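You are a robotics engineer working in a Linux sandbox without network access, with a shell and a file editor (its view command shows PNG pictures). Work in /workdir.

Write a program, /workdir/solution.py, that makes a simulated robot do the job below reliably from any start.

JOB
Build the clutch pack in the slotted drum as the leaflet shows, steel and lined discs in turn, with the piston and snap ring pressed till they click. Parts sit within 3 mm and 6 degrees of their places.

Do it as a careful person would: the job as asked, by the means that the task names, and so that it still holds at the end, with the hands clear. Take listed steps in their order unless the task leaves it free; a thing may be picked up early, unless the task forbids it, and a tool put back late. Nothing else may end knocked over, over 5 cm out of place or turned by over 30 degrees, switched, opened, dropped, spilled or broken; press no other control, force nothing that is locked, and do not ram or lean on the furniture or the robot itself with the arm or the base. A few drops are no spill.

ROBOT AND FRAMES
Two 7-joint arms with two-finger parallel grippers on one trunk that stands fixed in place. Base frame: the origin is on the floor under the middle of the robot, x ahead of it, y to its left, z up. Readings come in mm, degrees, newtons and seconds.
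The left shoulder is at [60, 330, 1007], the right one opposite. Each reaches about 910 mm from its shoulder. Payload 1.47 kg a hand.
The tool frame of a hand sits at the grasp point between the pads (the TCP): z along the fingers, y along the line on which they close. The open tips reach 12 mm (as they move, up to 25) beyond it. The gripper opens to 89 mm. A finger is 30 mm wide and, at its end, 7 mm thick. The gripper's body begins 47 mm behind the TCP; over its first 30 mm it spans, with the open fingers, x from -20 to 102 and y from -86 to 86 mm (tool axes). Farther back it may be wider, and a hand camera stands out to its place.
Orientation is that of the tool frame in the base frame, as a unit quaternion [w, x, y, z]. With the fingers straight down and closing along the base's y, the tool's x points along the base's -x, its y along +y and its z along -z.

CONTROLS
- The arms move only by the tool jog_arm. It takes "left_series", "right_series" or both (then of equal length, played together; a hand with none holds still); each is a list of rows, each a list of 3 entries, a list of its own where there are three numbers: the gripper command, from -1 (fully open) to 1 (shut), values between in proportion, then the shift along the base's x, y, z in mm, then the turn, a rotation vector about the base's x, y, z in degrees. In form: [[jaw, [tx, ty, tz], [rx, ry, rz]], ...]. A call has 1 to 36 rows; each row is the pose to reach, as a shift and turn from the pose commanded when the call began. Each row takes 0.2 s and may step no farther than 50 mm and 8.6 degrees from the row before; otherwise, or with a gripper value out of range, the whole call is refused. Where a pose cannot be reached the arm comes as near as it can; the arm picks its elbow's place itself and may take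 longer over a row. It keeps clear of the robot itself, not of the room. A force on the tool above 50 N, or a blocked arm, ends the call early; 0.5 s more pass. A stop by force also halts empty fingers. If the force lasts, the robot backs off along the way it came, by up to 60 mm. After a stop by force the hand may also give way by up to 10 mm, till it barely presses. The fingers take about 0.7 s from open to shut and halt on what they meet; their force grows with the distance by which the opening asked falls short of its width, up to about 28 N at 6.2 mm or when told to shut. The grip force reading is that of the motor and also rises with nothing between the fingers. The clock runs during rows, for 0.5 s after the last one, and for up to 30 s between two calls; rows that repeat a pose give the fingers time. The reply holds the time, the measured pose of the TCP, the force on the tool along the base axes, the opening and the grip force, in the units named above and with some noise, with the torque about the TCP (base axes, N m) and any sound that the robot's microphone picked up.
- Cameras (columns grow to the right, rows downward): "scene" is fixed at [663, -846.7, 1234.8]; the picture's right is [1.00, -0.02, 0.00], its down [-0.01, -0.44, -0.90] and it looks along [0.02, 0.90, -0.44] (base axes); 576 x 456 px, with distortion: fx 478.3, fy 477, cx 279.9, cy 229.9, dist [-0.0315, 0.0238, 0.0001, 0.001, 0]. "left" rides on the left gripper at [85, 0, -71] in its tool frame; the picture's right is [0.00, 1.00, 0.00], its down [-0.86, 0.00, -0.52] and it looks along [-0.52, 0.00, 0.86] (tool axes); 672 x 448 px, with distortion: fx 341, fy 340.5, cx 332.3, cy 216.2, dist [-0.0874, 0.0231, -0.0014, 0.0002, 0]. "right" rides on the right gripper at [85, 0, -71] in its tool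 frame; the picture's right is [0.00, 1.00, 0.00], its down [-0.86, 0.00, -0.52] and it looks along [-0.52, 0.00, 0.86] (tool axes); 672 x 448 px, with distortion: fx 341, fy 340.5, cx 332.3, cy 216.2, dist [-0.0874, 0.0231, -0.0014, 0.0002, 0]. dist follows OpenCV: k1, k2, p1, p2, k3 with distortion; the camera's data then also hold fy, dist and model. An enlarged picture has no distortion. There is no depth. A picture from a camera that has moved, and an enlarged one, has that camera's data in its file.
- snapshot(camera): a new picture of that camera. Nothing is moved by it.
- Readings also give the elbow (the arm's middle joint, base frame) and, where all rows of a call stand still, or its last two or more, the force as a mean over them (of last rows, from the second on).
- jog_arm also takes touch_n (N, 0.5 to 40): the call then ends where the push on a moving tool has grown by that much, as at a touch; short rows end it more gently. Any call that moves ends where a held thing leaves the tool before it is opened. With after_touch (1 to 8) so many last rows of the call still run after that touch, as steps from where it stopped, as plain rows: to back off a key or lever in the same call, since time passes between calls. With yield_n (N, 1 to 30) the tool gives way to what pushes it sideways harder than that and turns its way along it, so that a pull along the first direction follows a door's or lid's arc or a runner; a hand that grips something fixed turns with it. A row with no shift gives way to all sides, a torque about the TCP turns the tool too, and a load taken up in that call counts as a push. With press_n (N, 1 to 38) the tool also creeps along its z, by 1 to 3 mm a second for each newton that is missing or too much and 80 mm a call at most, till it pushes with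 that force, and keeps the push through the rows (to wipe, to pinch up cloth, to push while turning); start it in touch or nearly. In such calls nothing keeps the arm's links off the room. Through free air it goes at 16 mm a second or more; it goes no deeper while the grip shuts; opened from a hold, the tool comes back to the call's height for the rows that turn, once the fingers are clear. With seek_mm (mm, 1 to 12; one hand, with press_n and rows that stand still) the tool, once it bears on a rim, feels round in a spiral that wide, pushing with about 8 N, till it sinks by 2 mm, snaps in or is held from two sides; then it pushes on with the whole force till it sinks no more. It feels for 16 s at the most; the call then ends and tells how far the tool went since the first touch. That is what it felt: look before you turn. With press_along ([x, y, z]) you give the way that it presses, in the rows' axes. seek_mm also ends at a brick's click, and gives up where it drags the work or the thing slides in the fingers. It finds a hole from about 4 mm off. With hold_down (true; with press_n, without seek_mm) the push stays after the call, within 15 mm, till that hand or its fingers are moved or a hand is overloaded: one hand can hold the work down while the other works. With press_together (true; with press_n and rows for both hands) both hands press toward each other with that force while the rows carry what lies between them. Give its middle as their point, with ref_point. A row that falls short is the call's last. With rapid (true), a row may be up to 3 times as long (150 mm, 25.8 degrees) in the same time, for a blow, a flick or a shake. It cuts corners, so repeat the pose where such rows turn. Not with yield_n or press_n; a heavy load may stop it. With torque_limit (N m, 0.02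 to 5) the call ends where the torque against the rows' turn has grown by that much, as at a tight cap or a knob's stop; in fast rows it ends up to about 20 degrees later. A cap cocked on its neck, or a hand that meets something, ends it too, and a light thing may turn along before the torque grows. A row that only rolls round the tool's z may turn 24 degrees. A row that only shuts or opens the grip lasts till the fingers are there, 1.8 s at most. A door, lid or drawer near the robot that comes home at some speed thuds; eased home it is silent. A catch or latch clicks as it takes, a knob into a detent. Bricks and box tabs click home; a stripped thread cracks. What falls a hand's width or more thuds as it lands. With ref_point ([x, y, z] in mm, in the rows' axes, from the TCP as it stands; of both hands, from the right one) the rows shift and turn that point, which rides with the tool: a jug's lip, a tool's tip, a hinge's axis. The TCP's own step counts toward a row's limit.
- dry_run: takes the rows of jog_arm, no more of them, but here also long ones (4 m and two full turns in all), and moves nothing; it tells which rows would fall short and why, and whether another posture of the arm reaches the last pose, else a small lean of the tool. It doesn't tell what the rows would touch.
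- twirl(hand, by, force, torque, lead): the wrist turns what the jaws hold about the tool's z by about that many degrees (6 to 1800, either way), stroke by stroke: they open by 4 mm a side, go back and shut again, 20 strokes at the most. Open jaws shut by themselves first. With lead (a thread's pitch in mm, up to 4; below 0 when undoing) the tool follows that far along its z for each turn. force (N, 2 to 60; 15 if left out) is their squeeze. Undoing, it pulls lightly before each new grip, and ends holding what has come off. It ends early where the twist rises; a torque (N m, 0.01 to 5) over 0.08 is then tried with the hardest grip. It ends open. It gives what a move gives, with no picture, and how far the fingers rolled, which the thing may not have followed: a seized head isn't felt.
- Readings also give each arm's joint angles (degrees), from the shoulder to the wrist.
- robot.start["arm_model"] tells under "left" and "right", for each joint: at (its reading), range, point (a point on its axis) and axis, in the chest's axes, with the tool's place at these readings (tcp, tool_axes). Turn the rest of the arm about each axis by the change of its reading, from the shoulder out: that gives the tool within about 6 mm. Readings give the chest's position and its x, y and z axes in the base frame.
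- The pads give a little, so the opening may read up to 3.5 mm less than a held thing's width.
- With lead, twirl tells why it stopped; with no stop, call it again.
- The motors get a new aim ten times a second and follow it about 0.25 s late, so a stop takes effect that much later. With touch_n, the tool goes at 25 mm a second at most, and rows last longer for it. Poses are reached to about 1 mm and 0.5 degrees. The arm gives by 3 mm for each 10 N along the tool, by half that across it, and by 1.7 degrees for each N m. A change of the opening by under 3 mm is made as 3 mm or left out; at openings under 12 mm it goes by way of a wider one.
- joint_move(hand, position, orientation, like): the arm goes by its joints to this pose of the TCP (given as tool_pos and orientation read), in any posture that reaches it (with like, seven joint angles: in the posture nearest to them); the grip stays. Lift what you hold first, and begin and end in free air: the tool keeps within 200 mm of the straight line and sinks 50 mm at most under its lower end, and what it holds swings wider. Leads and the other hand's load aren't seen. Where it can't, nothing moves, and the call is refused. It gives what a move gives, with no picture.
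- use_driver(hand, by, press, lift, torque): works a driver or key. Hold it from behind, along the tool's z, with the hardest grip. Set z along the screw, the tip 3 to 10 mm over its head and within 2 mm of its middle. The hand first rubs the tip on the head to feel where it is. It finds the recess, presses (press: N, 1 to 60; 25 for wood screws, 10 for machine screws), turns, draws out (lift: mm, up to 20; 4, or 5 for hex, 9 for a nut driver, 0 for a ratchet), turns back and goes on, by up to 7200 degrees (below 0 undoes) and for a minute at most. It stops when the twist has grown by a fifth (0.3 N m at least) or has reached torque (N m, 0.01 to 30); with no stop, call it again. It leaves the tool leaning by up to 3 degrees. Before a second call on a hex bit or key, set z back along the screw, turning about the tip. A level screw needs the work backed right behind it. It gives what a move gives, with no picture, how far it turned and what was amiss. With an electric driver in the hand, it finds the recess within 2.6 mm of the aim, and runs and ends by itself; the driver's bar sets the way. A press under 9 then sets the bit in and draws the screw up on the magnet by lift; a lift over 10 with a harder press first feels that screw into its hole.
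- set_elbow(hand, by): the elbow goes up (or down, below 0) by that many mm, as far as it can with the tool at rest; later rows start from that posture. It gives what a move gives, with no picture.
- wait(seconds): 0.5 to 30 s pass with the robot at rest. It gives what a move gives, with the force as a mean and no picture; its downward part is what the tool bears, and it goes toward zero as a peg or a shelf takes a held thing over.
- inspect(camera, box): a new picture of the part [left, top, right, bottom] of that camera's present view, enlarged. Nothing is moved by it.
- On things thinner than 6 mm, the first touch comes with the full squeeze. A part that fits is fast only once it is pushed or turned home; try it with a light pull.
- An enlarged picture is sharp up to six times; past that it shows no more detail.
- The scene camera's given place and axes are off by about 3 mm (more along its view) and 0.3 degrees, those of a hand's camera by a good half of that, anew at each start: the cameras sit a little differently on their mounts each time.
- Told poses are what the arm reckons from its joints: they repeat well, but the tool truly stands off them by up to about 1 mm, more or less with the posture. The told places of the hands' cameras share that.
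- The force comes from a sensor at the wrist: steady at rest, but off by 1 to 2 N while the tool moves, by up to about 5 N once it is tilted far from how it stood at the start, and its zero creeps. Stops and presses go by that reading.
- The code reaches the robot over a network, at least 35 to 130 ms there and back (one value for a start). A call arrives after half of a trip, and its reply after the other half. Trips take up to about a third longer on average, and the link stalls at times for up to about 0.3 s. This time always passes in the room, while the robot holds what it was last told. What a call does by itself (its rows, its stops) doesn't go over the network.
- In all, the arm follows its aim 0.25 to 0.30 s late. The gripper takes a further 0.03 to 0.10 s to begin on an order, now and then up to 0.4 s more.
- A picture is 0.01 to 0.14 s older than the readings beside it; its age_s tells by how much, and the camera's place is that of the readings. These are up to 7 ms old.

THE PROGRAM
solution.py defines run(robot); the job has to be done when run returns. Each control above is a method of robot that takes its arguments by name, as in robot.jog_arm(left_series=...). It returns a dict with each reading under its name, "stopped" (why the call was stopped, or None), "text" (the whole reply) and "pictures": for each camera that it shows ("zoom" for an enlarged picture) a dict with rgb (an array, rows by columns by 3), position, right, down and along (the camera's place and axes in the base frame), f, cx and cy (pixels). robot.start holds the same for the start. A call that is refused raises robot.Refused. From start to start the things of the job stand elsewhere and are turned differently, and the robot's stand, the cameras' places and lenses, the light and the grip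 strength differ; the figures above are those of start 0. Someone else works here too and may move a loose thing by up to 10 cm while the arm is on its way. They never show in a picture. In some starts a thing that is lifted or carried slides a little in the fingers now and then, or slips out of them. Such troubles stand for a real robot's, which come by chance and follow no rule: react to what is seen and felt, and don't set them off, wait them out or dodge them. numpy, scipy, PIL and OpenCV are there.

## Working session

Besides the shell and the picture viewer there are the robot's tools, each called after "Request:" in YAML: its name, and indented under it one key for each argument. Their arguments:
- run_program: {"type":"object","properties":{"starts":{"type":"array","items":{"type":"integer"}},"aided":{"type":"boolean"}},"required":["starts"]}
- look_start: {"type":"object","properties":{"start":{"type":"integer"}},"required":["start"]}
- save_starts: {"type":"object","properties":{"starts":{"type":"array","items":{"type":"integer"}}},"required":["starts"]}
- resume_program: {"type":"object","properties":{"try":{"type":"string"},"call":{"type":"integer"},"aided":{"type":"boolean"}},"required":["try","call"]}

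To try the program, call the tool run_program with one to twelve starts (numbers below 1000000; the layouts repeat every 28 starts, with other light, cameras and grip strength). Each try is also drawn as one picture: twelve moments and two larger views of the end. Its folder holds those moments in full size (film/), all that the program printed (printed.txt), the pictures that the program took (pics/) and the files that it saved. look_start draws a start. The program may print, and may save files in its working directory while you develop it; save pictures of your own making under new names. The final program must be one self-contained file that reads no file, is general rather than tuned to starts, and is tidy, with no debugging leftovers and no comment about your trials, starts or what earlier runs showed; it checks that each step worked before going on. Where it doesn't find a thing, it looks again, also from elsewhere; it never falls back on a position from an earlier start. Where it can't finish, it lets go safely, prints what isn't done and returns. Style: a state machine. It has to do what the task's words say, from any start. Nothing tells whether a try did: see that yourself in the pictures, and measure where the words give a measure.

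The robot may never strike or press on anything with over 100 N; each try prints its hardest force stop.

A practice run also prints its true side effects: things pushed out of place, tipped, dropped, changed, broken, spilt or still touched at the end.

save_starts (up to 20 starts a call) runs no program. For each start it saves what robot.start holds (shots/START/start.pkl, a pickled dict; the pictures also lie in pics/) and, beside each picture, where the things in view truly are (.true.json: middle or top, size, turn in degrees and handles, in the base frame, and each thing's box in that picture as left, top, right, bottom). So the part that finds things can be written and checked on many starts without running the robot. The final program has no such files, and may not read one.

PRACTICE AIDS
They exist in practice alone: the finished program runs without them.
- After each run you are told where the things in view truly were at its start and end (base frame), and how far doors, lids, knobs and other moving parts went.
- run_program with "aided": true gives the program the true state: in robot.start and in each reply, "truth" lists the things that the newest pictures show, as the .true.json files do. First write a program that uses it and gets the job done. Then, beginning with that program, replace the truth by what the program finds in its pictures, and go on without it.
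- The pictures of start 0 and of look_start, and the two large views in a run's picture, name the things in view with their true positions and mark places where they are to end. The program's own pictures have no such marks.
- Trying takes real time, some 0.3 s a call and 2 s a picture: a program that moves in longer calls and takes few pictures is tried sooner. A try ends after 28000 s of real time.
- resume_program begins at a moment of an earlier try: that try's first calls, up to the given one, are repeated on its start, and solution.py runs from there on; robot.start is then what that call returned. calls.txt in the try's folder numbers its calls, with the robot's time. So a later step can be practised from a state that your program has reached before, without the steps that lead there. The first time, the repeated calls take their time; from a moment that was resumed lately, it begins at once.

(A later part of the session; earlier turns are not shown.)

Request:
run_program:
  starts: [196,197,198,199,200,201,202,203,204,205]
  aided: true

```text
start 196: the program ran to its end; ended at 1385 s after 567 calls; force stops 0; side effects: none; picture: runs/059_start196/film.png
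truly, at the start (base frame, mm): return spring pack middle [591.0, 77.0, 766.0], turned -91.0 degrees; needle thrust race middle [590.0, 8.0, 764.0], turned -90.0 degrees; lugged steel disc middle [606.0, 198.0, 763.0], turned -65.0 degrees; lined disc middle [643.0, -90.0, 763.0], turned -87.0 degrees; lugged steel disc middle [765.0, 189.0, 763.0], turned -65.0 degrees; lined disc middle [759.0, -99.0, 763.0], turned -100.0 degrees; lugged steel disc middle [620.0, 330.0, 763.0], turned -54.0 degrees; lined disc middle [644.0, -202.0, 760.0], turned -85.0 degrees; lugged steel disc middle [755.0, 330.0, 763.0], turned -62.0 degrees; lined disc middle [755.0, -230.0, 763.0], turned -92.0 degrees; thick backing disc middle [599.0, 470.0, 764.0], turned -57.0 degrees; splined hub middle [677.0, -329.0, 776.0], turned 40.0 degrees; apply piston middle [713.0, 430.0, 769.0], turned -125.0 degrees; snap ring middle [620.0, -360.0, 767.0], turned -89.0 degrees
truly, at the end (base frame, mm): return spring pack middle [591.0, 76.0, 766.0], turned -84.0 degrees; needle thrust race middle [590.0, 6.0, 764.0], turned -85.0 degrees; lugged steel disc middle [606.0, 198.0, 763.0], turned -65.0 degrees; lined disc middle [698.0, -103.0, 760.0], turned -87.0 degrees; lugged steel disc middle [765.0, 190.0, 763.0], turned -84.0 degrees; lined disc middle [829.0, -158.0, 754.0], turned -92.0 degrees; lugged steel disc middle [620.0, 330.0, 763.0], turned -54.0 degrees; lined disc middle [644.0, -202.0, 760.0], turned -85.0 degrees; lugged steel disc middle [755.0, 330.0, 763.0], turned -62.0 degrees; lined disc middle [755.0, -230.0, 763.0], turned -92.0 degrees; thick backing disc middle [598.0, 470.0, 764.0], turned -70.0 degrees; splined hub middle [676.0, -299.0, 770.0], turned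 95.0 degrees; apply piston middle [713.0, 430.0, 769.0], turned -125.0 degrees; snap ring middle [691.0, -347.0, 773.0], turned -67.0 degrees

start 197: the program ran to its end; ended at 1829 s after 765 calls; force stops 0; side effects: none; picture: runs/059_start197/film.png
truly, at the start (base frame, mm): return spring pack middle [590.0, 88.0, 766.0], turned -90.0 degrees; needle thrust race middle [590.0, 8.0, 764.0], turned -90.0 degrees; lugged steel disc middle [620.0, 200.0, 763.0], turned -57.0 degrees; lined disc middle [627.0, -90.0, 763.0], turned -91.0 degrees; lugged steel disc middle [765.0, 185.0, 763.0], turned -62.0 degrees; lined disc middle [753.0, -120.0, 763.0], turned -93.0 degrees; lugged steel disc middle [619.0, 330.0, 770.0], turned -55.0 degrees; lined disc middle [619.0, -204.0, 763.0], turned -88.0 degrees; lugged steel disc middle [755.0, 330.0, 763.0], turned -62.0 degrees; lined disc middle [752.0, -241.0, 763.0], turned -96.0 degrees; thick backing disc middle [602.0, 477.0, 762.0], turned -58.0 degrees; splined hub middle [750.0, -393.0, 778.0], turned 28.0 degrees; apply piston middle [576.0, 328.0, 770.0], turned 151.0 degrees; snap ring middle [617.0, -323.0, 760.0], turned -91.0 degrees; slotted drum middle [745.0, 50.0, 791.0], turned -90.0 degrees
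truly, at the end (base frame, mm): return spring pack middle [561.0, 106.0, 762.0], turned -96.0 degrees; needle thrust race middle [590.0, 6.0, 764.0], turned -110.0 degrees; lugged steel disc middle [620.0, 200.0, 763.0], turned -57.0 degrees; lined disc middle [795.0, -87.0, 761.0], turned -92.0 degrees; lugged steel disc middle [766.0, 185.0, 763.0], turned -90.0 degrees; lined disc middle [719.0, -153.0, 762.0], turned -82.0 degrees; lugged steel disc middle [620.0, 330.0, 763.0], turned -54.0 degrees; lined disc middle [620.0, -200.0, 763.0], turned -87.0 degrees; lugged steel disc middle [755.0, 330.0, 763.0], turned -62.0 degrees; lined disc middle [752.0, -241.0, 763.0], turned -96.0 degrees; thick backing disc middle [602.0, 476.0, 762.0], turned -64.0 degrees; splined hub middle [629.0, 85.0, 774.0], turned 64.0 degrees; apply piston middle [620.0, 200.0, 773.0], turned 140.0 degrees; snap ring middle [574.0, -309.0, 760.0], turned -117.0 degrees

start 198: the program ran to its end; ended at 1617 s after 701 calls; force stops 0; side effects: none; picture: runs/059_start198/film.png
truly, at the start (base frame, mm): return spring pack middle [585.0, -20.0, 766.0], turned -93.0 degrees; needle thrust race middle [590.0, -92.0, 764.0], turned -90.0 degrees; lugged steel disc middle [620.0, 100.0, 763.0], turned -57.0 degrees; lined disc middle [617.0, -204.0, 763.0], turned -87.0 degrees; lugged steel disc middle [769.0, 87.0, 763.0], turned -64.0 degrees; lined disc middle [759.0, -211.0, 763.0], turned -96.0 degrees; lugged steel disc middle [620.0, 230.0, 763.0], turned -54.0 degrees; lined disc middle [619.0, -339.0, 763.0], turned -87.0 degrees; lugged steel disc middle [755.0, 230.0, 763.0], turned -62.0 degrees; lined disc middle [756.0, -329.0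, 763.0], turned -92.0 degrees; thick backing disc middle [619.0, 374.0, 764.0], turned -73.0 degrees; splined hub middle [646.0, -438.0, 781.0], turned 179.0 degrees; apply piston middle [733.0, 304.0, 772.0], turned -41.0 degrees; snap ring middle [620.0, -460.0, 763.0], turned -90.0 degrees
truly, at the end (base frame, mm): return spring pack middle [586.0, -19.0, 766.0], turned -98.0 degrees; needle thrust race middle [591.0, -92.0, 764.0], turned -83.0 degrees; lugged steel disc middle [620.0, 100.0, 763.0], turned -57.0 degrees; lined disc middle [617.0, -204.0, 763.0], turned -87.0 degrees; lugged steel disc middle [769.0, 87.0, 763.0], turned -67.0 degrees; lined disc middle [761.0, -212.0, 763.0], turned -82.0 degrees; lugged steel disc middle [620.0, 229.0, 763.0], turned -53.0 degrees; lined disc middle [619.0, -339.0, 763.0], turned -87.0 degrees; lugged steel disc middle [755.0, 230.0, 763.0], turned -62.0 degrees; lined disc middle [756.0, -329.0, 763.0], turned -92.0 degrees; thick backing disc middle [569.0, 349.0, 760.0], turned -92.0 degrees; splined hub middle [755.0, -459.0, 778.0], turned 180.0 degrees; apply piston middle [620.0, 229.0, 773.0], turned -51.0 degrees; snap ring middle [619.0, -459.0, 763.0], turned -97.0 degrees

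start 199: the program ran to its end; ended at 1487 s after 642 calls; force stops 0; side effects: none; picture: runs/059_start199/film.png
truly, at the start (base frame, mm): return spring pack middle [583.0, -12.0, 766.0], turned -91.0 degrees; needle thrust race middle [590.0, -92.0, 764.0], turned -90.0 degrees; lugged steel disc middle [620.0, 100.0, 763.0], turned -57.0 degrees; lined disc middle [620.0, -192.0, 763.0], turned -89.0 degrees; lugged steel disc middle [756.0, 86.0, 763.0], turned -64.0 degrees; lined disc middle [751.0, -218.0, 763.0], turned -95.0 degrees; lugged steel disc middle [620.0, 230.0, 763.0], turned -54.0 degrees; lined disc middle [620.0, -330.0, 763.0], turned -84.0 degrees; lugged steel disc middle [755.0, 230.0, 763.0], turned -62.0 degrees; lined disc middle [755.0, -330.0, 763.0], turned -92.0 degrees; thick backing disc middle [619.0, 359.0, 764.0], turned -60.0 degrees; splined hub middle [691.0, -425.0, 770.0], turned -113.0 degrees; apply piston middle [708.0, 385.0, 769.0], turned 135.0 degrees; snap ring middle [617.0, -444.0, 763.0], turned -89.0 degrees
truly, at the end (base frame, mm): return spring pack middle [583.0, -12.0, 766.0], turned -86.0 degrees; needle thrust race middle [590.0, -91.0, 764.0], turned -60.0 degrees; lugged steel disc middle [620.0, 100.0, 763.0], turned -57.0 degrees; lined disc middle [620.0, -192.0, 763.0], turned -89.0 degrees; lugged steel disc middle [756.0, 86.0, 763.0], turned -54.0 degrees; lined disc middle [750.0, -217.0, 763.0], turned -78.0 degrees; lugged steel disc middle [620.0, 230.0, 763.0], turned -54.0 degrees; lined disc middle [620.0, -330.0, 763.0], turned -84.0 degrees; lugged steel disc middle [755.0, 230.0, 763.0], turned -62.0 degrees; lined disc middle [755.0, -330.0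, 763.0], turned -92.0 degrees; thick backing disc middle [609.0, 340.0, 763.0], turned -44.0 degrees; splined hub middle [691.0, -423.0, 770.0], turned -113.0 degrees; apply piston middle [708.0, 385.0, 769.0], turned 135.0 degrees; snap ring middle [617.0, -443.0, 763.0], turned -92.0 degrees

start 200: the program ran to its end; ended at 1654 s after 685 calls; force stops 0; side effects: none; picture: runs/059_start200/film.png
truly, at the start (base frame, mm): return spring pack middle [590.0, -12.0, 766.0], turned -90.0 degrees; needle thrust race middle [590.0, -92.0, 764.0], turned -90.0 degrees; lugged steel disc middle [620.0, 100.0, 763.0], turned -57.0 degrees; lined disc middle [620.0, -200.0, 763.0], turned -87.0 degrees; lugged steel disc middle [777.0, 81.0, 761.0], turned -62.0 degrees; lined disc middle [753.0, -212.0, 763.0], turned -90.0 degrees; lugged steel disc middle [620.0, 228.0, 763.0], turned -52.0 degrees; lined disc middle [624.0, -346.0, 763.0], turned -83.0 degrees; lugged steel disc middle [772.0, 239.0, 763.0], turned -62.0 degrees; lined disc middle [757.0, -354.0, 763.0], turned -94.0 degrees; thick backing disc middle [633.0, 370.0, 764.0], turned -65.0 degrees; splined hub middle [628.0, -192.0, 781.0], turned -172.0 degrees; apply piston middle [651.0, 255.0, 773.0], turned 13.0 degrees; snap ring middle [612.0, -459.0, 763.0], turned -89.0 degrees
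truly, at the end (base frame, mm): return spring pack middle [590.0, -12.0, 766.0], turned -110.0 degrees; needle thrust race middle [589.0, -92.0, 764.0], turned -69.0 degrees; lugged steel disc middle [619.0, 101.0, 763.0], turned -57.0 degrees; lined disc middle [619.0, -200.0, 763.0], turned -87.0 degrees; lugged steel disc middle [776.0, 80.0, 760.0], turned -80.0 degrees; lined disc middle [752.0, -212.0, 763.0], turned -109.0 degrees; lugged steel disc middle [620.0, 228.0, 763.0], turned -52.0 degrees; lined disc middle [624.0, -346.0, 763.0], turned -83.0 degrees; lugged steel disc middle [772.0, 239.0, 763.0], turned -62.0 degrees; lined disc middle [757.0, -354.0, 763.0], turned -94.0 degrees; thick backing disc middle [633.0, 369.0, 764.0], turned -77.0 degrees; splined hub middle [755.0, -460.0, 778.0], turned 150.0 degrees; apply piston middle [651.0, 255.0, 773.0], turned 13.0 degrees; snap ring middle [611.0, -459.0, 763.0], turned -102.0 degrees

start 201: the program ran to its end; ended at 1495 s after 644 calls; force stops 0; side effects: none; picture: runs/059_start201/film.png
truly, at the start (base frame, mm): return spring pack middle [590.0, 36.0, 766.0], turned -94.0 degrees; needle thrust race middle [590.0, -42.0, 764.0], turned -90.0 degrees; lugged steel disc middle [620.0, 150.0, 763.0], turned -57.0 degrees; lined disc middle [624.0, -160.0, 763.0], turned -92.0 degrees; lugged steel disc middle [773.0, 131.0, 761.0], turned -61.0 degrees; lined disc middle [755.0, -150.0, 763.0], turned -95.0 degrees; lugged steel disc middle [618.0, 279.0, 763.0], turned -53.0 degrees; lined disc middle [619.0, -272.0, 763.0], turned -90.0 degrees; lugged steel disc middle [755.0, 280.0, 763.0], turned -62.0 degrees; lined disc middle [750.0, -313.0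, 762.0], turned -99.0 degrees; thick backing disc middle [621.0, 426.0, 764.0], turned -60.0 degrees; splined hub middle [625.0, -471.0, 775.0], turned -111.0 degrees; apply piston middle [630.0, 271.0, 773.0], turned -159.0 degrees; snap ring middle [622.0, -423.0, 773.0], turned -90.0 degrees; slotted drum middle [745.0, 0.0, 791.0], turned -90.0 degrees
truly, at the end (base frame, mm): return spring pack middle [589.0, 36.0, 766.0], turned -93.0 degrees; needle thrust race middle [590.0, -42.0, 764.0], turned -103.0 degrees; lugged steel disc middle [620.0, 150.0, 763.0], turned -57.0 degrees; lined disc middle [624.0, -160.0, 763.0], turned -92.0 degrees; lugged steel disc middle [771.0, 132.0, 762.0], turned -48.0 degrees; lined disc middle [754.0, -150.0, 763.0], turned -113.0 degrees; lugged steel disc middle [618.0, 279.0, 763.0], turned -53.0 degrees; lined disc middle [619.0, -272.0, 763.0], turned -90.0 degrees; lugged steel disc middle [755.0, 280.0, 763.0], turned -62.0 degrees; lined disc middle [750.0, -313.0, 762.0], turned -99.0 degrees; thick backing disc middle [621.0, 426.0, 764.0], turned -78.0 degrees; splined hub middle [755.0, -410.0, 778.0], turned -89.0 degrees; apply piston middle [630.0, 271.0, 773.0], turned -159.0 degrees; snap ring middle [622.0, -421.0, 763.0], turned -113.0 degrees

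start 202: the program ran to its end; ended at 1459 s after 643 calls; force stops 0; side effects: none; picture: runs/059_start202/film.png
truly, at the start (base frame, mm): return spring pack middle [590.0, -12.0, 766.0], turned -90.0 degrees; needle thrust race middle [590.0, -92.0, 764.0], turned -90.0 degrees; lugged steel disc middle [619.0, 101.0, 763.0], turned -58.0 degrees; lined disc middle [620.0, -200.0, 763.0], turned -87.0 degrees; lugged steel disc middle [774.0, 86.0, 761.0], turned -68.0 degrees; lined disc middle [755.0, -200.0, 763.0], turned -95.0 degrees; lugged steel disc middle [622.0, 227.0, 763.0], turned -51.0 degrees; lined disc middle [613.0, -337.0, 763.0], turned -86.0 degrees; lugged steel disc middle [755.0, 230.0, 763.0], turned -62.0 degrees; lined disc middle [754.0, -338.0, 763.0], turned -87.0 degrees; thick backing disc middle [628.0, 372.0, 764.0], turned -58.0 degrees; splined hub middle [746.0, -447.0, 778.0], turned -140.0 degrees; apply piston middle [627.0, 277.0, 772.0], turned 149.0 degrees; snap ring middle [619.0, -467.0, 763.0], turned -84.0 degrees
truly, at the end (base frame, mm): return spring pack middle [591.0, -12.0, 766.0], turned -80.0 degrees; needle thrust race middle [590.0, -92.0, 764.0], turned -85.0 degrees; lugged steel disc middle [619.0, 101.0, 763.0], turned -58.0 degrees; lined disc middle [620.0, -200.0, 763.0], turned -87.0 degrees; lugged steel disc middle [762.0, 95.0, 763.0], turned -66.0 degrees; lined disc middle [755.0, -200.0, 763.0], turned -60.0 degrees; lugged steel disc middle [622.0, 227.0, 763.0], turned -51.0 degrees; lined disc middle [613.0, -337.0, 763.0], turned -86.0 degrees; lugged steel disc middle [755.0, 230.0, 763.0], turned -62.0 degrees; lined disc middle [754.0, -338.0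, 763.0], turned -87.0 degrees; thick backing disc middle [626.0, 372.0, 764.0], turned -49.0 degrees; splined hub middle [746.0, -447.0, 778.0], turned -140.0 degrees; apply piston middle [627.0, 277.0, 772.0], turned 149.0 degrees; snap ring middle [618.0, -466.0, 763.0], turned -126.0 degrees

start 203: the program ran to its end; ended at 1668 s after 676 calls; force stops 0; side effects: none; picture: runs/059_start203/film.png
truly, at the start (base frame, mm): return spring pack middle [595.0, -14.0, 766.0], turned -87.0 degrees; needle thrust race middle [590.0, -92.0, 764.0], turned -90.0 degrees; lugged steel disc middle [620.0, 100.0, 763.0], turned -58.0 degrees; lined disc middle [620.0, -200.0, 763.0], turned -87.0 degrees; lugged steel disc middle [755.0, 100.0, 763.0], turned -65.0 degrees; lined disc middle [758.0, -203.0, 763.0], turned -98.0 degrees; lugged steel disc middle [620.0, 230.0, 763.0], turned -54.0 degrees; lined disc middle [625.0, -339.0, 763.0], turned -84.0 degrees; lugged steel disc middle [755.0, 230.0, 763.0], turned -62.0 degrees; lined disc middle [755.0, -330.0, 763.0], turned -87.0 degrees; thick backing disc middle [636.0, 380.0, 763.0], turned -63.0 degrees; splined hub middle [691.0, -267.0, 770.0], turned 134.0 degrees; apply piston middle [588.0, 112.0, 773.0], turned 26.0 degrees; snap ring middle [620.0, -454.0, 763.0], turned -97.0 degrees; slotted drum middle [745.0, -50.0, 791.0], turned -90.0 degrees
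truly, at the end (base frame, mm): return spring pack middle [595.0, -13.0, 766.0], turned -95.0 degrees; needle thrust race middle [676.0, -119.0, 752.0], turned -103.0 degrees; lugged steel disc middle [620.0, 102.0, 763.0], turned -57.0 degrees; lined disc middle [620.0, -200.0, 763.0], turned -87.0 degrees; lugged steel disc middle [756.0, 100.0, 763.0], turned -69.0 degrees; lined disc middle [759.0, -204.0, 763.0], turned -99.0 degrees; lugged steel disc middle [620.0, 230.0, 763.0], turned -54.0 degrees; lined disc middle [625.0, -339.0, 763.0], turned -84.0 degrees; lugged steel disc middle [755.0, 230.0, 763.0], turned -62.0 degrees; lined disc middle [755.0, -330.0, 763.0], turned -87.0 degrees; thick backing disc middle [635.0, 380.0, 763.0], turned -56.0 degrees; splined hub middle [691.0, -267.0, 770.0], turned 134.0 degrees; apply piston middle [588.0, 113.0, 773.0], turned 27.0 degrees; snap ring middle [620.0, -454.0, 763.0], turned -103.0 degrees

start 204: the program ran to its end; ended at 1451 s after 599 calls; force stops 0; side effects: none; picture: runs/059_start204/film.png
truly, at the start (base frame, mm): return spring pack middle [598.0, -129.0, 765.0], turned -91.0 degrees; needle thrust race middle [590.0, -192.0, 764.0], turned -90.0 degrees; lugged steel disc middle [607.0, 3.0, 763.0], turned -52.0 degrees; lined disc middle [620.0, -300.0, 763.0], turned -87.0 degrees; lugged steel disc middle [773.0, -19.0, 761.0], turned -68.0 degrees; lined disc middle [729.0, -319.0, 762.0], turned -95.0 degrees; lugged steel disc middle [620.0, 130.0, 763.0], turned -54.0 degrees; lined disc middle [620.0, -430.0, 763.0], turned -84.0 degrees; lugged steel disc middle [754.0, 130.0, 763.0], turned -62.0 degrees; lined disc middle [757.0,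 -437.0, 763.0], turned -92.0 degrees; thick backing disc middle [636.0, 274.0, 762.0], turned -65.0 degrees; splined hub middle [710.0, -323.0, 777.0], turned 9.0 degrees; apply piston middle [766.0, 153.0, 773.0], turned 91.0 degrees; snap ring middle [620.0, -557.0, 763.0], turned -92.0 degrees; slotted drum middle [745.0, -150.0, 791.0], turned -90.0 degrees
truly, at the end (base frame, mm): return spring pack middle [599.0, -131.0, 765.0], turned -94.0 degrees; needle thrust race middle [589.0, -193.0, 764.0], turned -104.0 degrees; lugged steel disc middle [607.0, 3.0, 763.0], turned -52.0 degrees; lined disc middle [608.0, -336.0, 761.0], turned -85.0 degrees; lugged steel disc middle [775.0, -20.0, 761.0], turned -85.0 degrees; lined disc middle [729.0, -319.0, 762.0], turned -95.0 degrees; lugged steel disc middle [620.0, 130.0, 763.0], turned -54.0 degrees; lined disc middle [620.0, -430.0, 763.0], turned -84.0 degrees; lugged steel disc middle [754.0, 130.0, 763.0], turned -62.0 degrees; lined disc middle [757.0, -437.0, 763.0], turned -92.0 degrees; thick backing disc middle [736.0, 301.0, 761.0], turned -72.0 degrees; splined hub middle [710.0, -323.0, 777.0], turned 9.0 degrees; apply piston middle [766.0, 153.0, 773.0], turned 91.0 degrees; snap ring middle [621.0, -555.0, 763.0], turned -96.0 degrees; slotted drum middle [745.0, -150.0, 791.0], turned -90.0 degrees

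start 205: the program ran to its end; ended at 1411 s after 601 calls; force stops 0; side effects: none; picture: runs/059_start205/film.png
truly, at the start (base frame, mm): return spring pack middle [590.0, -21.0, 766.0], turned -90.0 degrees; needle thrust race middle [590.0, -92.0, 764.0], turned -90.0 degrees; lugged steel disc middle [603.0, 101.0, 763.0], turned -57.0 degrees; lined disc middle [620.0, -200.0, 763.0], turned -87.0 degrees; lugged steel disc middle [745.0, 124.0, 762.0], turned -82.0 degrees; lined disc middle [757.0, -210.0, 763.0], turned -101.0 degrees; lugged steel disc middle [620.0, 230.0, 763.0], turned -54.0 degrees; lined disc middle [628.0, -336.0, 763.0], turned -83.0 degrees; lugged steel disc middle [767.0, 273.0, 764.0], turned -61.0 degrees; lined disc middle [747.0, -327.0, 763.0], turned -89.0 degrees; thick backing disc middle [620.0, 360.0, 764.0], turned -60.0 degrees; splined hub middle [760.0, -459.0, 778.0], turned 18.0 degrees; apply piston middle [857.0, 282.0, 762.0], turned -160.0 degrees; snap ring middle [622.0, -458.0, 763.0], turned -93.0 degrees
truly, at the end (base frame, mm): return spring pack middle [591.0, -21.0, 766.0], turned -88.0 degrees; needle thrust race middle [590.0, -95.0, 764.0], turned -94.0 degrees; lugged steel disc middle [603.0, 101.0, 763.0], turned -57.0 degrees; lined disc middle [620.0, -200.0, 763.0], turned -87.0 degrees; lugged steel disc middle [747.0, 126.0, 762.0], turned -89.0 degrees; lined disc middle [756.0, -209.0, 763.0], turned -82.0 degrees; lugged steel disc middle [620.0, 230.0, 763.0], turned -54.0 degrees; lined disc middle [627.0, -335.0, 763.0], turned -83.0 degrees; lugged steel disc middle [767.0, 273.0, 764.0], turned -61.0 degrees; lined disc middle [747.0, -327.0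, 763.0], turned -89.0 degrees; thick backing disc middle [620.0, 360.0, 764.0], turned -55.0 degrees; splined hub middle [760.0, -459.0, 778.0], turned 18.0 degrees; apply piston middle [857.0, 282.0, 762.0], turned -160.0 degrees; snap ring middle [622.0, -458.0, 763.0], turned -101.0 degrees
```

```bash
cd /workdir; grep -h CASE runs/059_start*/log.txt | head -150; wc -l src/*.py
```

```text
CASE FAIL None snap ring
CASE OK backi #165 [-136,401,-63] t0 tries 1
CASE OK backi #201 [-159,380,-66] t6 tries 1
CASE OK backi #239 [-146,396,-65] t7 tries 1
CASE OK thrus #311 [-119,-74,-72] t10 tries 1
CASE OK sprin #384 [-161,64,-62] t13 tries 1
CASE OK lined #457 [84,-208,-73] t4 tries 1
CASE OK steel #529 [98,127,-74] t3 tries 1
CASE OK snap  #69 [-141,-347,-66] t8 tries 1
CASE OK snap  #105 [-159,-375,-68] t6 tries 1
CASE OK snap  #141 [-170,-351,-67] t11 tries 1
CASE OK backi #213 [-79,434,-66] t6 tries 1
CASE OK backi #251 [-54,389,-63] t0 tries 1
CASE OK backi #287 [-138,432,-64] t8 tries 1
CASE OK thrus #361 [-143,-56,-66] t17 tries 1
CASE FAIL sprin #433 [-184,55,-65] t16 spring pack
CASE OK lined #638 [-27,-203,-65] t9 tries 1
CASE OK steel #710 [114,152,-76] t0 tries 2
CASE OK snap  #69 [-97,-448,-70] t8 tries 1
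CASE OK snap  #105 [-165,-483,-70] t8 tries 1
CASE OK snap  #141 [-164,-398,-69] t6 tries 1
CASE OK backi #213 [-161,382,-67] t6 tries 1
CASE OK backi #250 [-165,377,-67] t6 tries 1
CASE OK backi #286 [-164,372,-67] t6 tries 2
CASE OK thrus #373 [-194,-28,-72] t13 tries 5
CASE OK sprin #517 [-118,58,-66] t15 tries 1
CASE OK lined #590 [-10,-125,-67] t8 tries 1
CASE OK steel #663 [66,177,-69] t9 tries 1
CASE OK snap  #53 [-77,-461,-69] t9 tries 1
CASE OK snap  #89 [-162,-410,-66] t13 tries 1
CASE OK snap  #126 [-136,-435,-66] t8 tries 1
CASE OK backi #200 [-164,409,-65] t12 tries 1
CASE OK backi #237 [-155,443,-67] t8 tries 1
CASE OK backi #275 [-131,495,-69] t7 tries 1
CASE OK thrus #348 [-99,-46,-75] t0 tries 4
CASE OK sprin #460 [-138,19,-64] t10 tries 1
CASE OK lined #532 [-18,-151,-64] t0 tries 1
CASE OK steel #605 [-33,182,-67] t6 tries 1
CASE OK snap  #52 [-149,-433,-68] t6 tries 1
CASE OK snap  #88 [-129,-472,-68] t10 tries 1
CASE OK snap  #124 [-154,-506,-74] t3 tries 2
CASE OK backi #228 [-113,451,-65] t9 tries 1
CASE OK backi #264 [-63,465,-65] t11 tries 1
CASE OK backi #301 [-159,447,-68] t9 tries 1
CASE OK thrus #376 [-196,-111,-73] t7 tries 4
CASE OK sprin #501 [-94,67,-69] t6 tries 1
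CASE OK lined #573 [54,-131,-67] t11 tries 1
CASE OK steel #648 [33,184,-67] t6 tries 1
CASE OK snap  #69 [-126,-510,-74] t3 tries 2
CASE OK snap  #136 [-128,-405,-64] t0 tries 1
CASE OK snap  #172 [-101,-485,-69] t8 tries 1
CASE OK backi #244 [-84,476,-68] t9 tries 1
CASE OK backi #280 [-53,491,-72] t3 tries 1
CASE OK backi #316 [-45,365,-66] t6 tries 1
CASE OK thrus #390 [-78,-80,-73] t8 tries 1
CASE OK sprin #462 [-121,48,-64] t16 tries 1
CASE OK lined #534 [32,-183,-67] t6 tries 1
CASE OK steel #607 [50,157,-66] t11 tries 1
CASE OK snap  #52 [-141,-492,-69] t8 tries 1
CASE OK snap  #88 [-155,-429,-67] t6 tries 1
CASE OK snap  #124 [-138,-379,-65] t7 tries 1
CASE OK backi #198 [-152,479,-67] t9 tries 1
CASE OK backi #234 [-97,439,-66] t8 tries 1
CASE OK backi #270 [-72,489,-71] t3 tries 1
CASE OK thrus #343 [-165,-28,-65] t17 tries 1
CASE OK sprin #416 [-88,64,-69] t4 tries 1
CASE OK lined #488 [87,-107,-72] t3 tries 4
CASE OK steel #606 [-17,165,-66] t6 tries 1
CASE OK snap  #52 [-78,-467,-69] t9 tries 1
CASE OK snap  #89 [-96,-394,-68] t6 tries 2
CASE OK snap  #142 [-108,-460,-68] t9 tries 1
CASE OK backi #214 [-66,485,-69] t7 tries 1
CASE OK backi #251 [-124,485,-68] t9 tries 1
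CASE OK backi #287 [-42,403,-65] t6 tries 1
CASE FAIL thrus #360 [-69,-68,-75] t0 thrust race
CASE OK sprin #488 [-114,72,-65] t15 tries 2
CASE OK lined #567 [23,-160,-64] t0 tries 1
CASE OK steel #639 [6,157,-64] t0 tries 1
CASE OK snap  #52 [-115,-469,-68] t10 tries 1
CASE OK snap  #88 [-47,-354,-67] t6 tries 1
CASE OK snap  #124 [-88,-390,-68] t6 tries 1
CASE OK backi #198 [-53,399,-63] t0 tries 1
CASE OK backi #234 [-129,478,-67] t9 tries 1
CASE OK backi #270 [-15,436,-66] t7 tries 1
CASE OK thrus #343 [-171,-82,-71] t0 tries 1
CASE OK sprin #415 [-117,54,-65] t14 tries 1
CASE OK lined #488 [-139,-184,-66] t8 tries 1
CASE OK steel #561 [-39,167,-66] t7 tries 1
CASE OK snap  #53 [-65,-442,-68] t6 tries 1
CASE OK snap  #89 [-82,-376,-68] t6 tries 1
CASE OK snap  #125 [-94,-455,-69] t8 tries 1
CASE OK backi #197 [-90,475,-68] t9 tries 1
CASE OK backi #233 [-162,425,-66] t6 tries 1
CASE OK backi #270 [-116,452,-65] t10 tries 1
CASE OK thrus #342 [-157,-76,-69] t21 tries 1
CASE OK sprin #415 [-134,55,-64] t11 tries 2
CASE OK lined #491 [21,-150,-64] t0 tries 1
CASE OK steel #564 [13,205,-64] t0 tries 1
  123 src/10_geometry.py
  228 src/20_parts.py
  246 src/30_vision.py
  108 src/35_finding.py
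  121 src/40_station.py
  237 src/50_planning.py
  157 src/60_hand.py
  475 src/70_job.py
 1695 total
```

```bash
cd /workdir; cat src/70_job.py
```

```text
# ---------------------------------------------------------------------------------------------
# The job, as a state machine: each state is a method that gives the next one. A part goes
# through choose, examine, approach, take, carry, lower, let_go, check, (press) and step_done;
# a state whose check fails leads back to survey or choose, or on to one that mends the matter:
# nudge, drag, put_back or recover.
# ---------------------------------------------------------------------------------------------
MOST_TRIES = 14         # for one step of the leaflet
MOST_SEARCHES = 5
GOOD_FIT, FAIR_FIT = 0.45, 0.35
NEARLY_HOME = 2.6       # a piston or hub that stands less high than this slides in by itself


class Job:
    def __init__(self, robot):
        self.robot = robot
        self.hands = {side: Hand(robot, side) for side in SHOULDERS}
        self.hand = None            # the one at work; the other is parked
        self.station = None
        self.loose = []             # the parts that aren't in yet, as last seen
        self.thing = None           # the part at hand
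        self.seat = None            # where it is to go, in the drum or on a tray
        self.grasp = None
        self.held = None            # its pose in the tool's frame, while it is in the fingers
        self.release = None         # the tool's pose for letting it go
        self.tries = self.searches = 0
        self.moved = Counter()      # kinds that were set aside in this step

    def run(self):
        state = self.prepare
        while state is not None:
            try:
                state = state()
            except self.robot.Refused as refusal:
                print(f"The robot refused: {refusal}")
                state = {self.give_up: self.finish, self.finish: None}.get(state, self.give_up)

    # -- Helpers ------------------------------------------------------------------------------
    @property
    def due(self):
        return LEAFLET_ORDER[len(self.station.stack)]

    @property
    def others(self):
        return [thing for thing in self.loose if thing is not self.thing]

    @property
    def screens(self):
        """What may hide some of the part at hand."""
        return [self.station.drum, *[thing for thing in self.others if lies_on(thing, self.thing)
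                                     or thing.kind in (PISTON, HUB)]]

    def lifted(self, pose):
        """The pose, raised till the hand and what it holds clear everything on the bench."""
        rim = self.station.frame.c[2] if self.station else BENCH_HEIGHT + DRUM.rest
        lowest = pose.world(hand_points(round(self.hand.opening)))[:, 2].min()
        if self.held is not None:
            lowest = min(lowest, Thing(self.thing.kind, pose @ self.held).lowest())
        return pose.raised(max(rim + HOVER - lowest, 0))

    def travel(self, goal):
        aim, pace = self.hand.aim, 45 if self.held is None else 28
        if turn_size(aim, goal) < 5 and apart(aim.c, goal.c) < 5:
            return self.hand.move(goal, pace=pace)
        return self.hand.move(self.lifted(aim), self.lifted(goal), goal, pace=pace)

    def use(self, side):
        if self.hand is not None and (self.hand.side != side or self.hand.twisted):
            self.park()
        self.hand = self.hands[side]
        if self.station is not None:
            self.station.drum.pose = Pose(self.hand.drum_place, self.station.drum.pose.R)

    def park(self):
        self.travel(self.hand.home)
        if self.hand.twisted:
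            self.hand.swing_to(self.hand.home)
        self.hand = None

    def look_from_above(self, point, radius):
        self.hand.opening = FULL_OPEN
        self.travel(self.hand.pose_to_see(point, 200))
        return self.hand.look(point, radius)

    def look_aslant(self, point, radius):
        """A second view, after the one from above, which tells height and tilt."""
        inwards = np.sign(point[1] - SHOULDERS[self.hand.side][1])
        self.hand.move(self.hand.aim @ Pose([-15, 100 * inwards, -7]))
        return self.hand.look(point, radius)

    def measure_drum(self, drum, views):
        """Sets up the station from each hand's close views of the drum. Tells whether it did."""
        for side in self.hands:
            self.use(side)
            close = [self.look_from_above(drum.pose.c, 66)]
            self.travel(self.hand.pose_to_see(drum.pose.c, 140, lean=10))
            close.append(self.hand.look(drum.pose.c, 62))
            drum = locate(DRUM, drum.pose, close)
            if drum.score < GOOD_FIT:
                return False
            drum.pose = drum.pose.spun(-60 * round((drum.pose.yaw + 90) / 60))  # x to the right
            self.hand.drum_place = drum.pose.c
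            self.park()
        middle = np.mean([hand.drum_place for hand in self.hands.values()], 0)
        self.station = Station(Pose(middle, drum.pose.R), views)
        return True

    def find_in_hand(self, expected):
        """Sets held to the part's pose in the tool's frame, or to None. Gives the view."""
        hand, kind = self.hand, self.thing.kind
        expected = hand.pose @ expected
        view = hand.look(expected.c - 10 * UP, 62, self.grasp.meeting + 2)
        thing = refine(kind, expected, [view])
        for tilt in (0, -8, 8):
            start = Pose(expected.c, turn(tilt * hand.pose.R[:, 1]) @ expected.R)
            other = refine(kind, fit(kind, start, [view], COARSE), [view])
            thing = other if other.score > thing.score + 0.03 else thing
        thing = reorient(thing, [view])
        if kind is SPRING:
            thing.pose = turned_to_coils(thing.pose, view)
        there = thing.score > GOOD_FIT and np.linalg.norm(thing.pose.c - expected.c) < 12
        self.held = hand.pose.inverse() @ thing.pose if there else None
        return view

    def find_in_drum(self):
        """The due part as it lies in the drum or on it, or None."""
        hand, kind, station = self.hand, self.due, self.station
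        seat = station.seat()
        hand.set_opening(FULL_OPEN)
        views = [hand.look(seat.c, 58), self.look_from_above(seat.c, 60)]
        hand.drum_place = station.follow_drum(views, Thing(kind, seat))
        seat = station.seat()
        screens = [station.drum, *[thing for thing in station.contents() if thing.kind is HUB]]
        thing = refine(kind, fit(kind, seat, views, COARSE[1:], screens), views, screens)
        thing = reorient(thing, views, screens)
        if convincing(thing, views, screens, 0.6) and station.seats(thing):
            return thing

        views = [hand.look(seat.c, kind.radius + 40), self.look_aslant(seat.c, kind.radius + 40)]
        starts = [seat.raised(rise) for rise in (0, 15, 30)]
        for z in (seat.c[2] + 5, station.frame.c[2] + kind.height):
            starts += filter(station.holds, likely_places(views, kind, z, 2))
        things = [refine(kind, thing.pose, views, screens)]
        things += [locate(kind, start, views, screens) for start in starts]
        return max((thing for thing in things if convincing(thing, views, screens, FAIR_FIT)),
                   key=lambda thing: thing.score, default=None)

    def mesh(self, unloaded):
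        """Rocks the hub, with a light push, till its splines have passed the discs' teeth.

        If it turns in the fingers meanwhile it takes the drum along, so it is turned back.
        """
        hand, goal, stalls = self.hand, self.release.c, 0
        while hand.pose.c[2] > goal[2] + NEARLY_HOME and stalls < 10:
            height = hand.pose.c[2]
            hand.rock(self.held.c, min(5.5 + 1.5 * stalls, 10))
            hand.sink(goal, 2.5, 5.0, unloaded)
            stalls = 0 if hand.pose.c[2] < height - 1 else stalls + 1
        expected = hand.pose @ self.held
        views = [hand.look(expected.c, 50)]
        hub = reorient(refine(HUB, expected, views), views)
        turned = wrap(hub.pose.yaw - self.seat.yaw, HUB.period)
        if hub.score > GOOD_FIT and abs(turned) > 2.5:
            hand.rock(self.held.c, 4, -turned)

    # -- States -------------------------------------------------------------------------------
    def prepare(self):
        for hand in self.hands.values():
            hand.swing_to(hand.home)
            hand.set_opening(FULL_OPEN)
            for shift in (50, -50, -100):
                if hand.calibrate():
                    break
                hand.move(hand.home.shifted([shift, 0, 30]))
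        return self.survey

    def survey(self):
        """Looks over the bench with both hands; a repeated search looks from other places."""
        views, shift, axes = [], (0, 40, -40)[self.searches % 3], tool_axes(0, 30)
        for side in sorted(self.hands, key=lambda side: self.hands[side] is not self.hand):
            self.use(side)
            hand, pictures, poses = self.hand, [], []
            hand.opening = FULL_OPEN
            for y in np.sign(SHOULDERS[side][1]) * (np.array([70, 240, 410, 580]) + shift / 2):
                self.travel(Pose([650 + shift, y, 1180] - axes @ CAMERA_PLACE, axes))
                pictures.append(hand.picture([110, 0, 562, 330]))
                poses.append(hand.pose)
            hand.cast = colour_cast(pictures)
            views += [View(picture, pose, hand.width, hand.offset, hand.cast)
                      for picture, pose in zip(pictures, poses)]
            self.park()
        self.searches += 1
        if self.station is None:
            drums = find_things(views, {DRUM: 1}, BENCH_HEIGHT)
            if not drums or not self.measure_drum(drums[0], views):
                return self.survey if self.searches < MOST_SEARCHES else self.give_up
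        station = self.station
        wanted = Counter(LEAFLET_ORDER[len(station.stack):])
        found = find_things(views, wanted, station.frame.c[2] + BENCH_TOP, [station.drum],
                            self.due if self.searches > 1 else None)
        self.loose = [thing for thing in found if not station.holds(thing.pose)]
        for thing in self.loose:
            station.settle(thing)
        return self.choose

    def choose(self):
        """Picks the next part of the leaflet, or else a thing that is in its way."""
        station = self.station
        if len(station.stack) == len(LEAFLET_ORDER):
            return self.finish
        self.tries += 1
        if self.tries > MOST_TRIES:
            return self.give_up
        wanted = sorted((thing for thing in self.loose if thing.kind is self.due),
                        key=lambda thing: apart(thing.pose.c, station.frame.c))
        if wanted and station.holds(wanted[0].pose):
            self.thing = wanted[0]
            self.seat, self.grasp = plan_move(station, self.thing, self.others, detour=False)
            lies_low = self.thing.pose.c[2] < station.seat().c[2] + 8
            if self.grasp is None or lies_low and self.tries % 3 == 2:
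                return self.nudge
            return self.examine

        free = [thing for thing in self.loose
                if not any(lies_on(other, thing) for other in self.loose if other is not thing)]
        for thing in (thing for thing in wanted if thing in free):
            self.thing = thing
            self.seat, self.grasp = plan_move(station, thing, self.others,
                                              detour=not self.moved[thing.kind])
            if self.grasp:
                return self.examine
        if not wanted and not self.searches:
            return self.survey
        for thing in sorted(free, key=lambda thing: -thing.pose.c[2]):
            near = any(apart(thing.pose.c, other.pose.c) < 90 for other in wanted)
            may_hide = not wanted and thing.kind in (PISTON, HUB)
            if (near or may_hide) and self.moved[thing.kind] < 1 + near:
                self.thing = thing
                self.seat, self.grasp = plan_aside(station, thing, self.others)
                if self.grasp:
                    return self.examine
        self.thing = None
        if not wanted and self.searches == 3:
            return self.recover
        return self.survey if self.searches < MOST_SEARCHES else self.give_up

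    def examine(self):
        """Finds the part again, from above and from the side, and settles on a grasp."""
        self.use(self.grasp.side)
        station, thing, radius = self.station, self.thing, self.thing.kind.radius + 22
        views = [self.look_from_above(thing.pose.c, radius), self.look_aslant(thing.pose.c, radius)]
        seen = locate(thing.kind, thing.pose, views, self.screens)
        if not convincing(seen, views, self.screens, 0.42):
            return self.recover if station.holds(thing.pose) else self.survey
        shifted = np.linalg.norm(seen.pose.c - thing.pose.c) > 4
        thing.pose, thing.score = seen.pose, seen.score
        if not station.holds(thing.pose):
            station.settle(thing)
        if shifted and not station.holds(self.seat):        # a detour may not be needed now
            return self.choose
        bearable = max(AWKWARD, self.grasp.cost + 2)
        self.grasp = plan_grasp(station, thing, self.seat, self.others, [self.hand.side])
        return self.approach if self.grasp and self.grasp.cost < bearable else self.choose

    def approach(self):
        """Measures the part once more, with the fingers just over it."""
        hand, thing, kind = self.hand, self.thing, self.thing.kind
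        hand.opening = self.grasp.coming
        self.travel(thing.pose.shifted(32 * thing.pose.R[:, 2]) @ self.grasp.tool)
        views = [hand.look(thing.pose.c, kind.radius + 10)]
        pose = fit(kind, thing.pose, views, COARSE[1:], self.screens, "xy")
        seen = refine(kind, pose, views, self.screens, "xyzw")
        if seen.score < FAIR_FIT or np.linalg.norm(seen.pose.c - thing.pose.c) > 5:
            return self.choose
        bare = self.station.lies_bare(thing)
        ray = unit(seen.pose.c - views[0].eye)      # one view tells the way to it, not how far
        thing.pose = seen.pose.shifted(ray * ((thing.pose.c - seen.pose.c) @ ray))
        return self.drag if bare else self.take

    def take(self):
        """Grips the part, lifts it a little and sees whether it has come along."""
        hand, thing, grasp = self.hand, self.thing, self.grasp
        at, out = thing.pose @ grasp.tool, thing.pose.R[:, 2]
        hand.opening = grasp.coming
        hand.move(at.shifted(18 * out))
        hand.feel(at.shifted(min(grasp.depth() - 3.5, 0) * out))
        short = (hand.pose.c - at.c) @ out
        if hand.stopped and short > 0:
            hand.move(hand.aim.shifted(0.8 * out))
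        if short < 2:
            hand.set_opening(grasp.holding)
            gripped = hand.pose.inverse() @ thing.pose
            if hand.move(hand.aim.shifted(10 * out), hand.aim.raised(28), pace=10):
                self.find_in_hand(gripped)
            if self.held is not None and (grasp.tool @ self.held).tilt < 9:
                return self.carry
            hand.feel(at.shifted(out))
            hand.set_opening(grasp.coming)
            self.held = None
        hand.move(hand.aim.shifted(25 * out))
        self.station.spurned.append(at)
        return self.choose

    def carry(self):
        """Brings the part over its seat and sees how it lies in the fingers there."""
        hand, kind, station = self.hand, self.thing.kind, self.station
        self.release = None
        for looks in range(4):
            if station.holds(self.seat):
                self.seat = station.seat()
            _, self.release = plan_release(station, kind, self.grasp, self.held, self.seat,
                                           self.others, self.release)
            if self.release is None:
                return self.put_back
            over = self.lifted(self.release)
            if looks and turn_size(hand.aim, over) < 8:
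                return self.lower
            self.travel(over)
            view = self.find_in_hand(self.held)
            if self.held is None:
                return self.recover
            if station.holds(self.seat):
                hand.drum_place = station.follow_drum([view], Thing(kind, hand.pose @ self.held))
        return self.put_back

    def lower(self):
        """Feels the part down to its seat, and lifts it out again if it sticks on the way."""
        hand, kind, release = self.hand, self.thing.kind, self.release
        hand.move(self.lifted(release), pace=10)
        if not self.station.holds(self.seat):
            hand.feel(release)
            return self.let_go
        entry = max(self.station.drum.pose.c[2] + 1 - Thing(kind, release @ self.held).lowest(), 0)
        hand.feel(release.raised(entry))
        unloaded, most = hand.force, 5.0 if kind is HUB else 2.5
        if hand.sink(release.raised(max(entry - 8, 0)).c, 0.8, most, unloaded):
            hand.sink(release.c, 2.0, most, unloaded)
        if kind is HUB:
            self.mesh(unloaded)
        may_fall = NEARLY_HOME if kind in (PISTON, HUB) else max(entry - 3.5, 2)
        if hand.pose.c[2] - release.c[2] <= may_fall:
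            return self.let_go
        self.tries += 1
        hand.move(self.lifted(hand.aim), pace=10)
        return self.carry if self.tries % 4 else self.put_back

    def let_go(self):
        hand = self.hand
        hand.set_opening(self.grasp.leaving)
        self.held = None
        hand.move(self.lifted(hand.aim), pace=12)
        if self.station.holds(self.seat):
            return self.check
        self.thing.pose, self.searches = self.seat, 0
        self.moved[self.thing.kind] += 1
        return self.choose

    def check(self):
        """Sees whether the due part lies on its seat."""
        thing = self.find_in_drum()
        self.loose = self.others
        if thing is None:
            return self.survey
        if not self.station.seats(thing):
            self.loose.append(thing)
            return self.choose
        return self.press if thing.kind in (PISTON, SNAP) else self.step_done

    def press(self):
        """Presses the piston or the snap ring till it clicks."""
        station, levels = self.station, {}
        poses = (plan_touch(station, Thing(PISTON, station.seat())) if self.due is PISTON
                 else plan_ring_press(station))
        if self.hand.side not in poses:
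            self.park()
        for side in sorted(poses, key=lambda side: self.hands[side] is not self.hand):
            self.hand = hand = self.hands[side]
            at = poses[side].shifted(hand.drum_place - station.drum.pose.c)
            hand.opening = 2 * PISTON.tread[0] if self.due is PISTON else 0
            self.travel(self.lifted(at))
            hand.feel(at.raised(4))
            levels[hand] = at.c[2] - 4.5
        clicked = press_till_click(levels)
        for hand in levels:
            hand.move(hand.pose.raised(3), pace=4)
        for hand in levels:
            self.hand = hand
            self.park()
        if clicked:
            return self.step_done
        self.tries += 1
        return self.recover if self.tries <= MOST_TRIES else self.give_up

    def step_done(self):
        station = self.station
        print(f"Step {len(station.stack) + 1}: the {self.due.name} is in.")
        station.stack.append(Thing(self.due, station.drum.pose.inverse() @ station.seat()))
        station.spurned, self.moved = [], Counter()
        self.tries = self.searches = 0
        return self.choose

    def nudge(self):
        """Slides a part that lies amiss in the drum onto its seat, under two finger tips."""
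        station, thing, kind = self.station, self.thing, self.thing.kind
        off = station.seat().inverse() @ thing.pose
        angle = np.clip(-wrap(off.yaw, kind.period), -15, 15) if kind.keyed else 0
        slide = Pose([*station.seat().c[:2], thing.pose.c[2]], spin(angle)) @ Pose(-thing.pose.c)
        for side, at in plan_touch(station, Thing(kind, thing.pose.level())).items():
            self.use(side)
            hand = self.hand
            hand.opening = 2 * kind.tread[0]
            self.travel(self.lifted(at))
            hand.feel(at.raised(-2), touch=3)
            slid = (slide @ hand.aim).raised(-2)
            hand.move(slid, slid.raised(-min(off.c[2], 3)), pace=1, touch_n=6)
            hand.move(self.lifted(hand.aim), pace=12)
        return self.recover

    def drag(self):
        """Raises one side of a ring that lies on a bare top, and pulls it onto the rails."""
        hand, thing = self.hand, self.thing
        at, way = thing.pose @ self.grasp.tool, self.seat.c - thing.pose.c
        hand.move(at.raised(12))
        hand.feel(at.raised(-6))
        hand.move(hand.aim.raised(-1.5))
        hand.set_opening(self.grasp.holding)
        raised = hand.aim.raised(way[2] + 10)
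        pull = unit(way * [1, 1, 0]) * min(np.linalg.norm(way), 70)
        hand.move(raised, raised.shifted(pull), pace=5, touch_n=12)
        hand.set_opening(self.grasp.leaving)
        self.station.spurned.append(at)
        return self.survey

    def put_back(self):
        """Sets down a part that can't go in as it is held, to take it anew."""
        station, thing = self.station, self.thing
        station.spurned.append(thing.pose @ self.grasp.tool)
        self.seat, self.release = thing.pose, thing.pose @ self.grasp.tool
        places = sorted(station.free_places(thing.kind, self.others),
                        key=lambda place: apart(place.c, thing.pose.c))
        for place in places if station.holds(thing.pose) else [*places, thing.pose]:
            _, release = plan_release(station, thing.kind, self.grasp, self.held, place,
                                      self.others)
            if release is not None:
                self.seat, self.release = place, release
                break
        self.travel(self.lifted(self.release))
        self.hand.feel(self.release)
        return self.let_go

    def recover(self):
        """Goes to see whether a part that has got away lies in the drum."""
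        self.seat = self.station.seat()
        nearer = min(SHOULDERS, key=lambda side: apart(SHOULDERS[side], self.seat.c))
        self.use(self.hand.side if self.hand else nearer)
        self.travel(self.hand.pose_to_see(self.seat.c, 160))
        return self.check

    def give_up(self):
        """Sets down what is held, straight below the hand."""
        if self.held is not None:
            self.hand.feel(self.hand.aim.raised(-100))
            self.hand.set_opening(self.grasp.leaving)
            self.held = None
        return self.finish

    def finish(self):
        missing = LEAFLET_ORDER[len(self.station.stack) if self.station else 0:]
        print(f"Not done: {', '.join(kind.name for kind in missing)}." if missing
              else "The clutch pack is built.")
        if self.hand is not None:
            self.park()


def run(robot):
    Job(robot).run()
```

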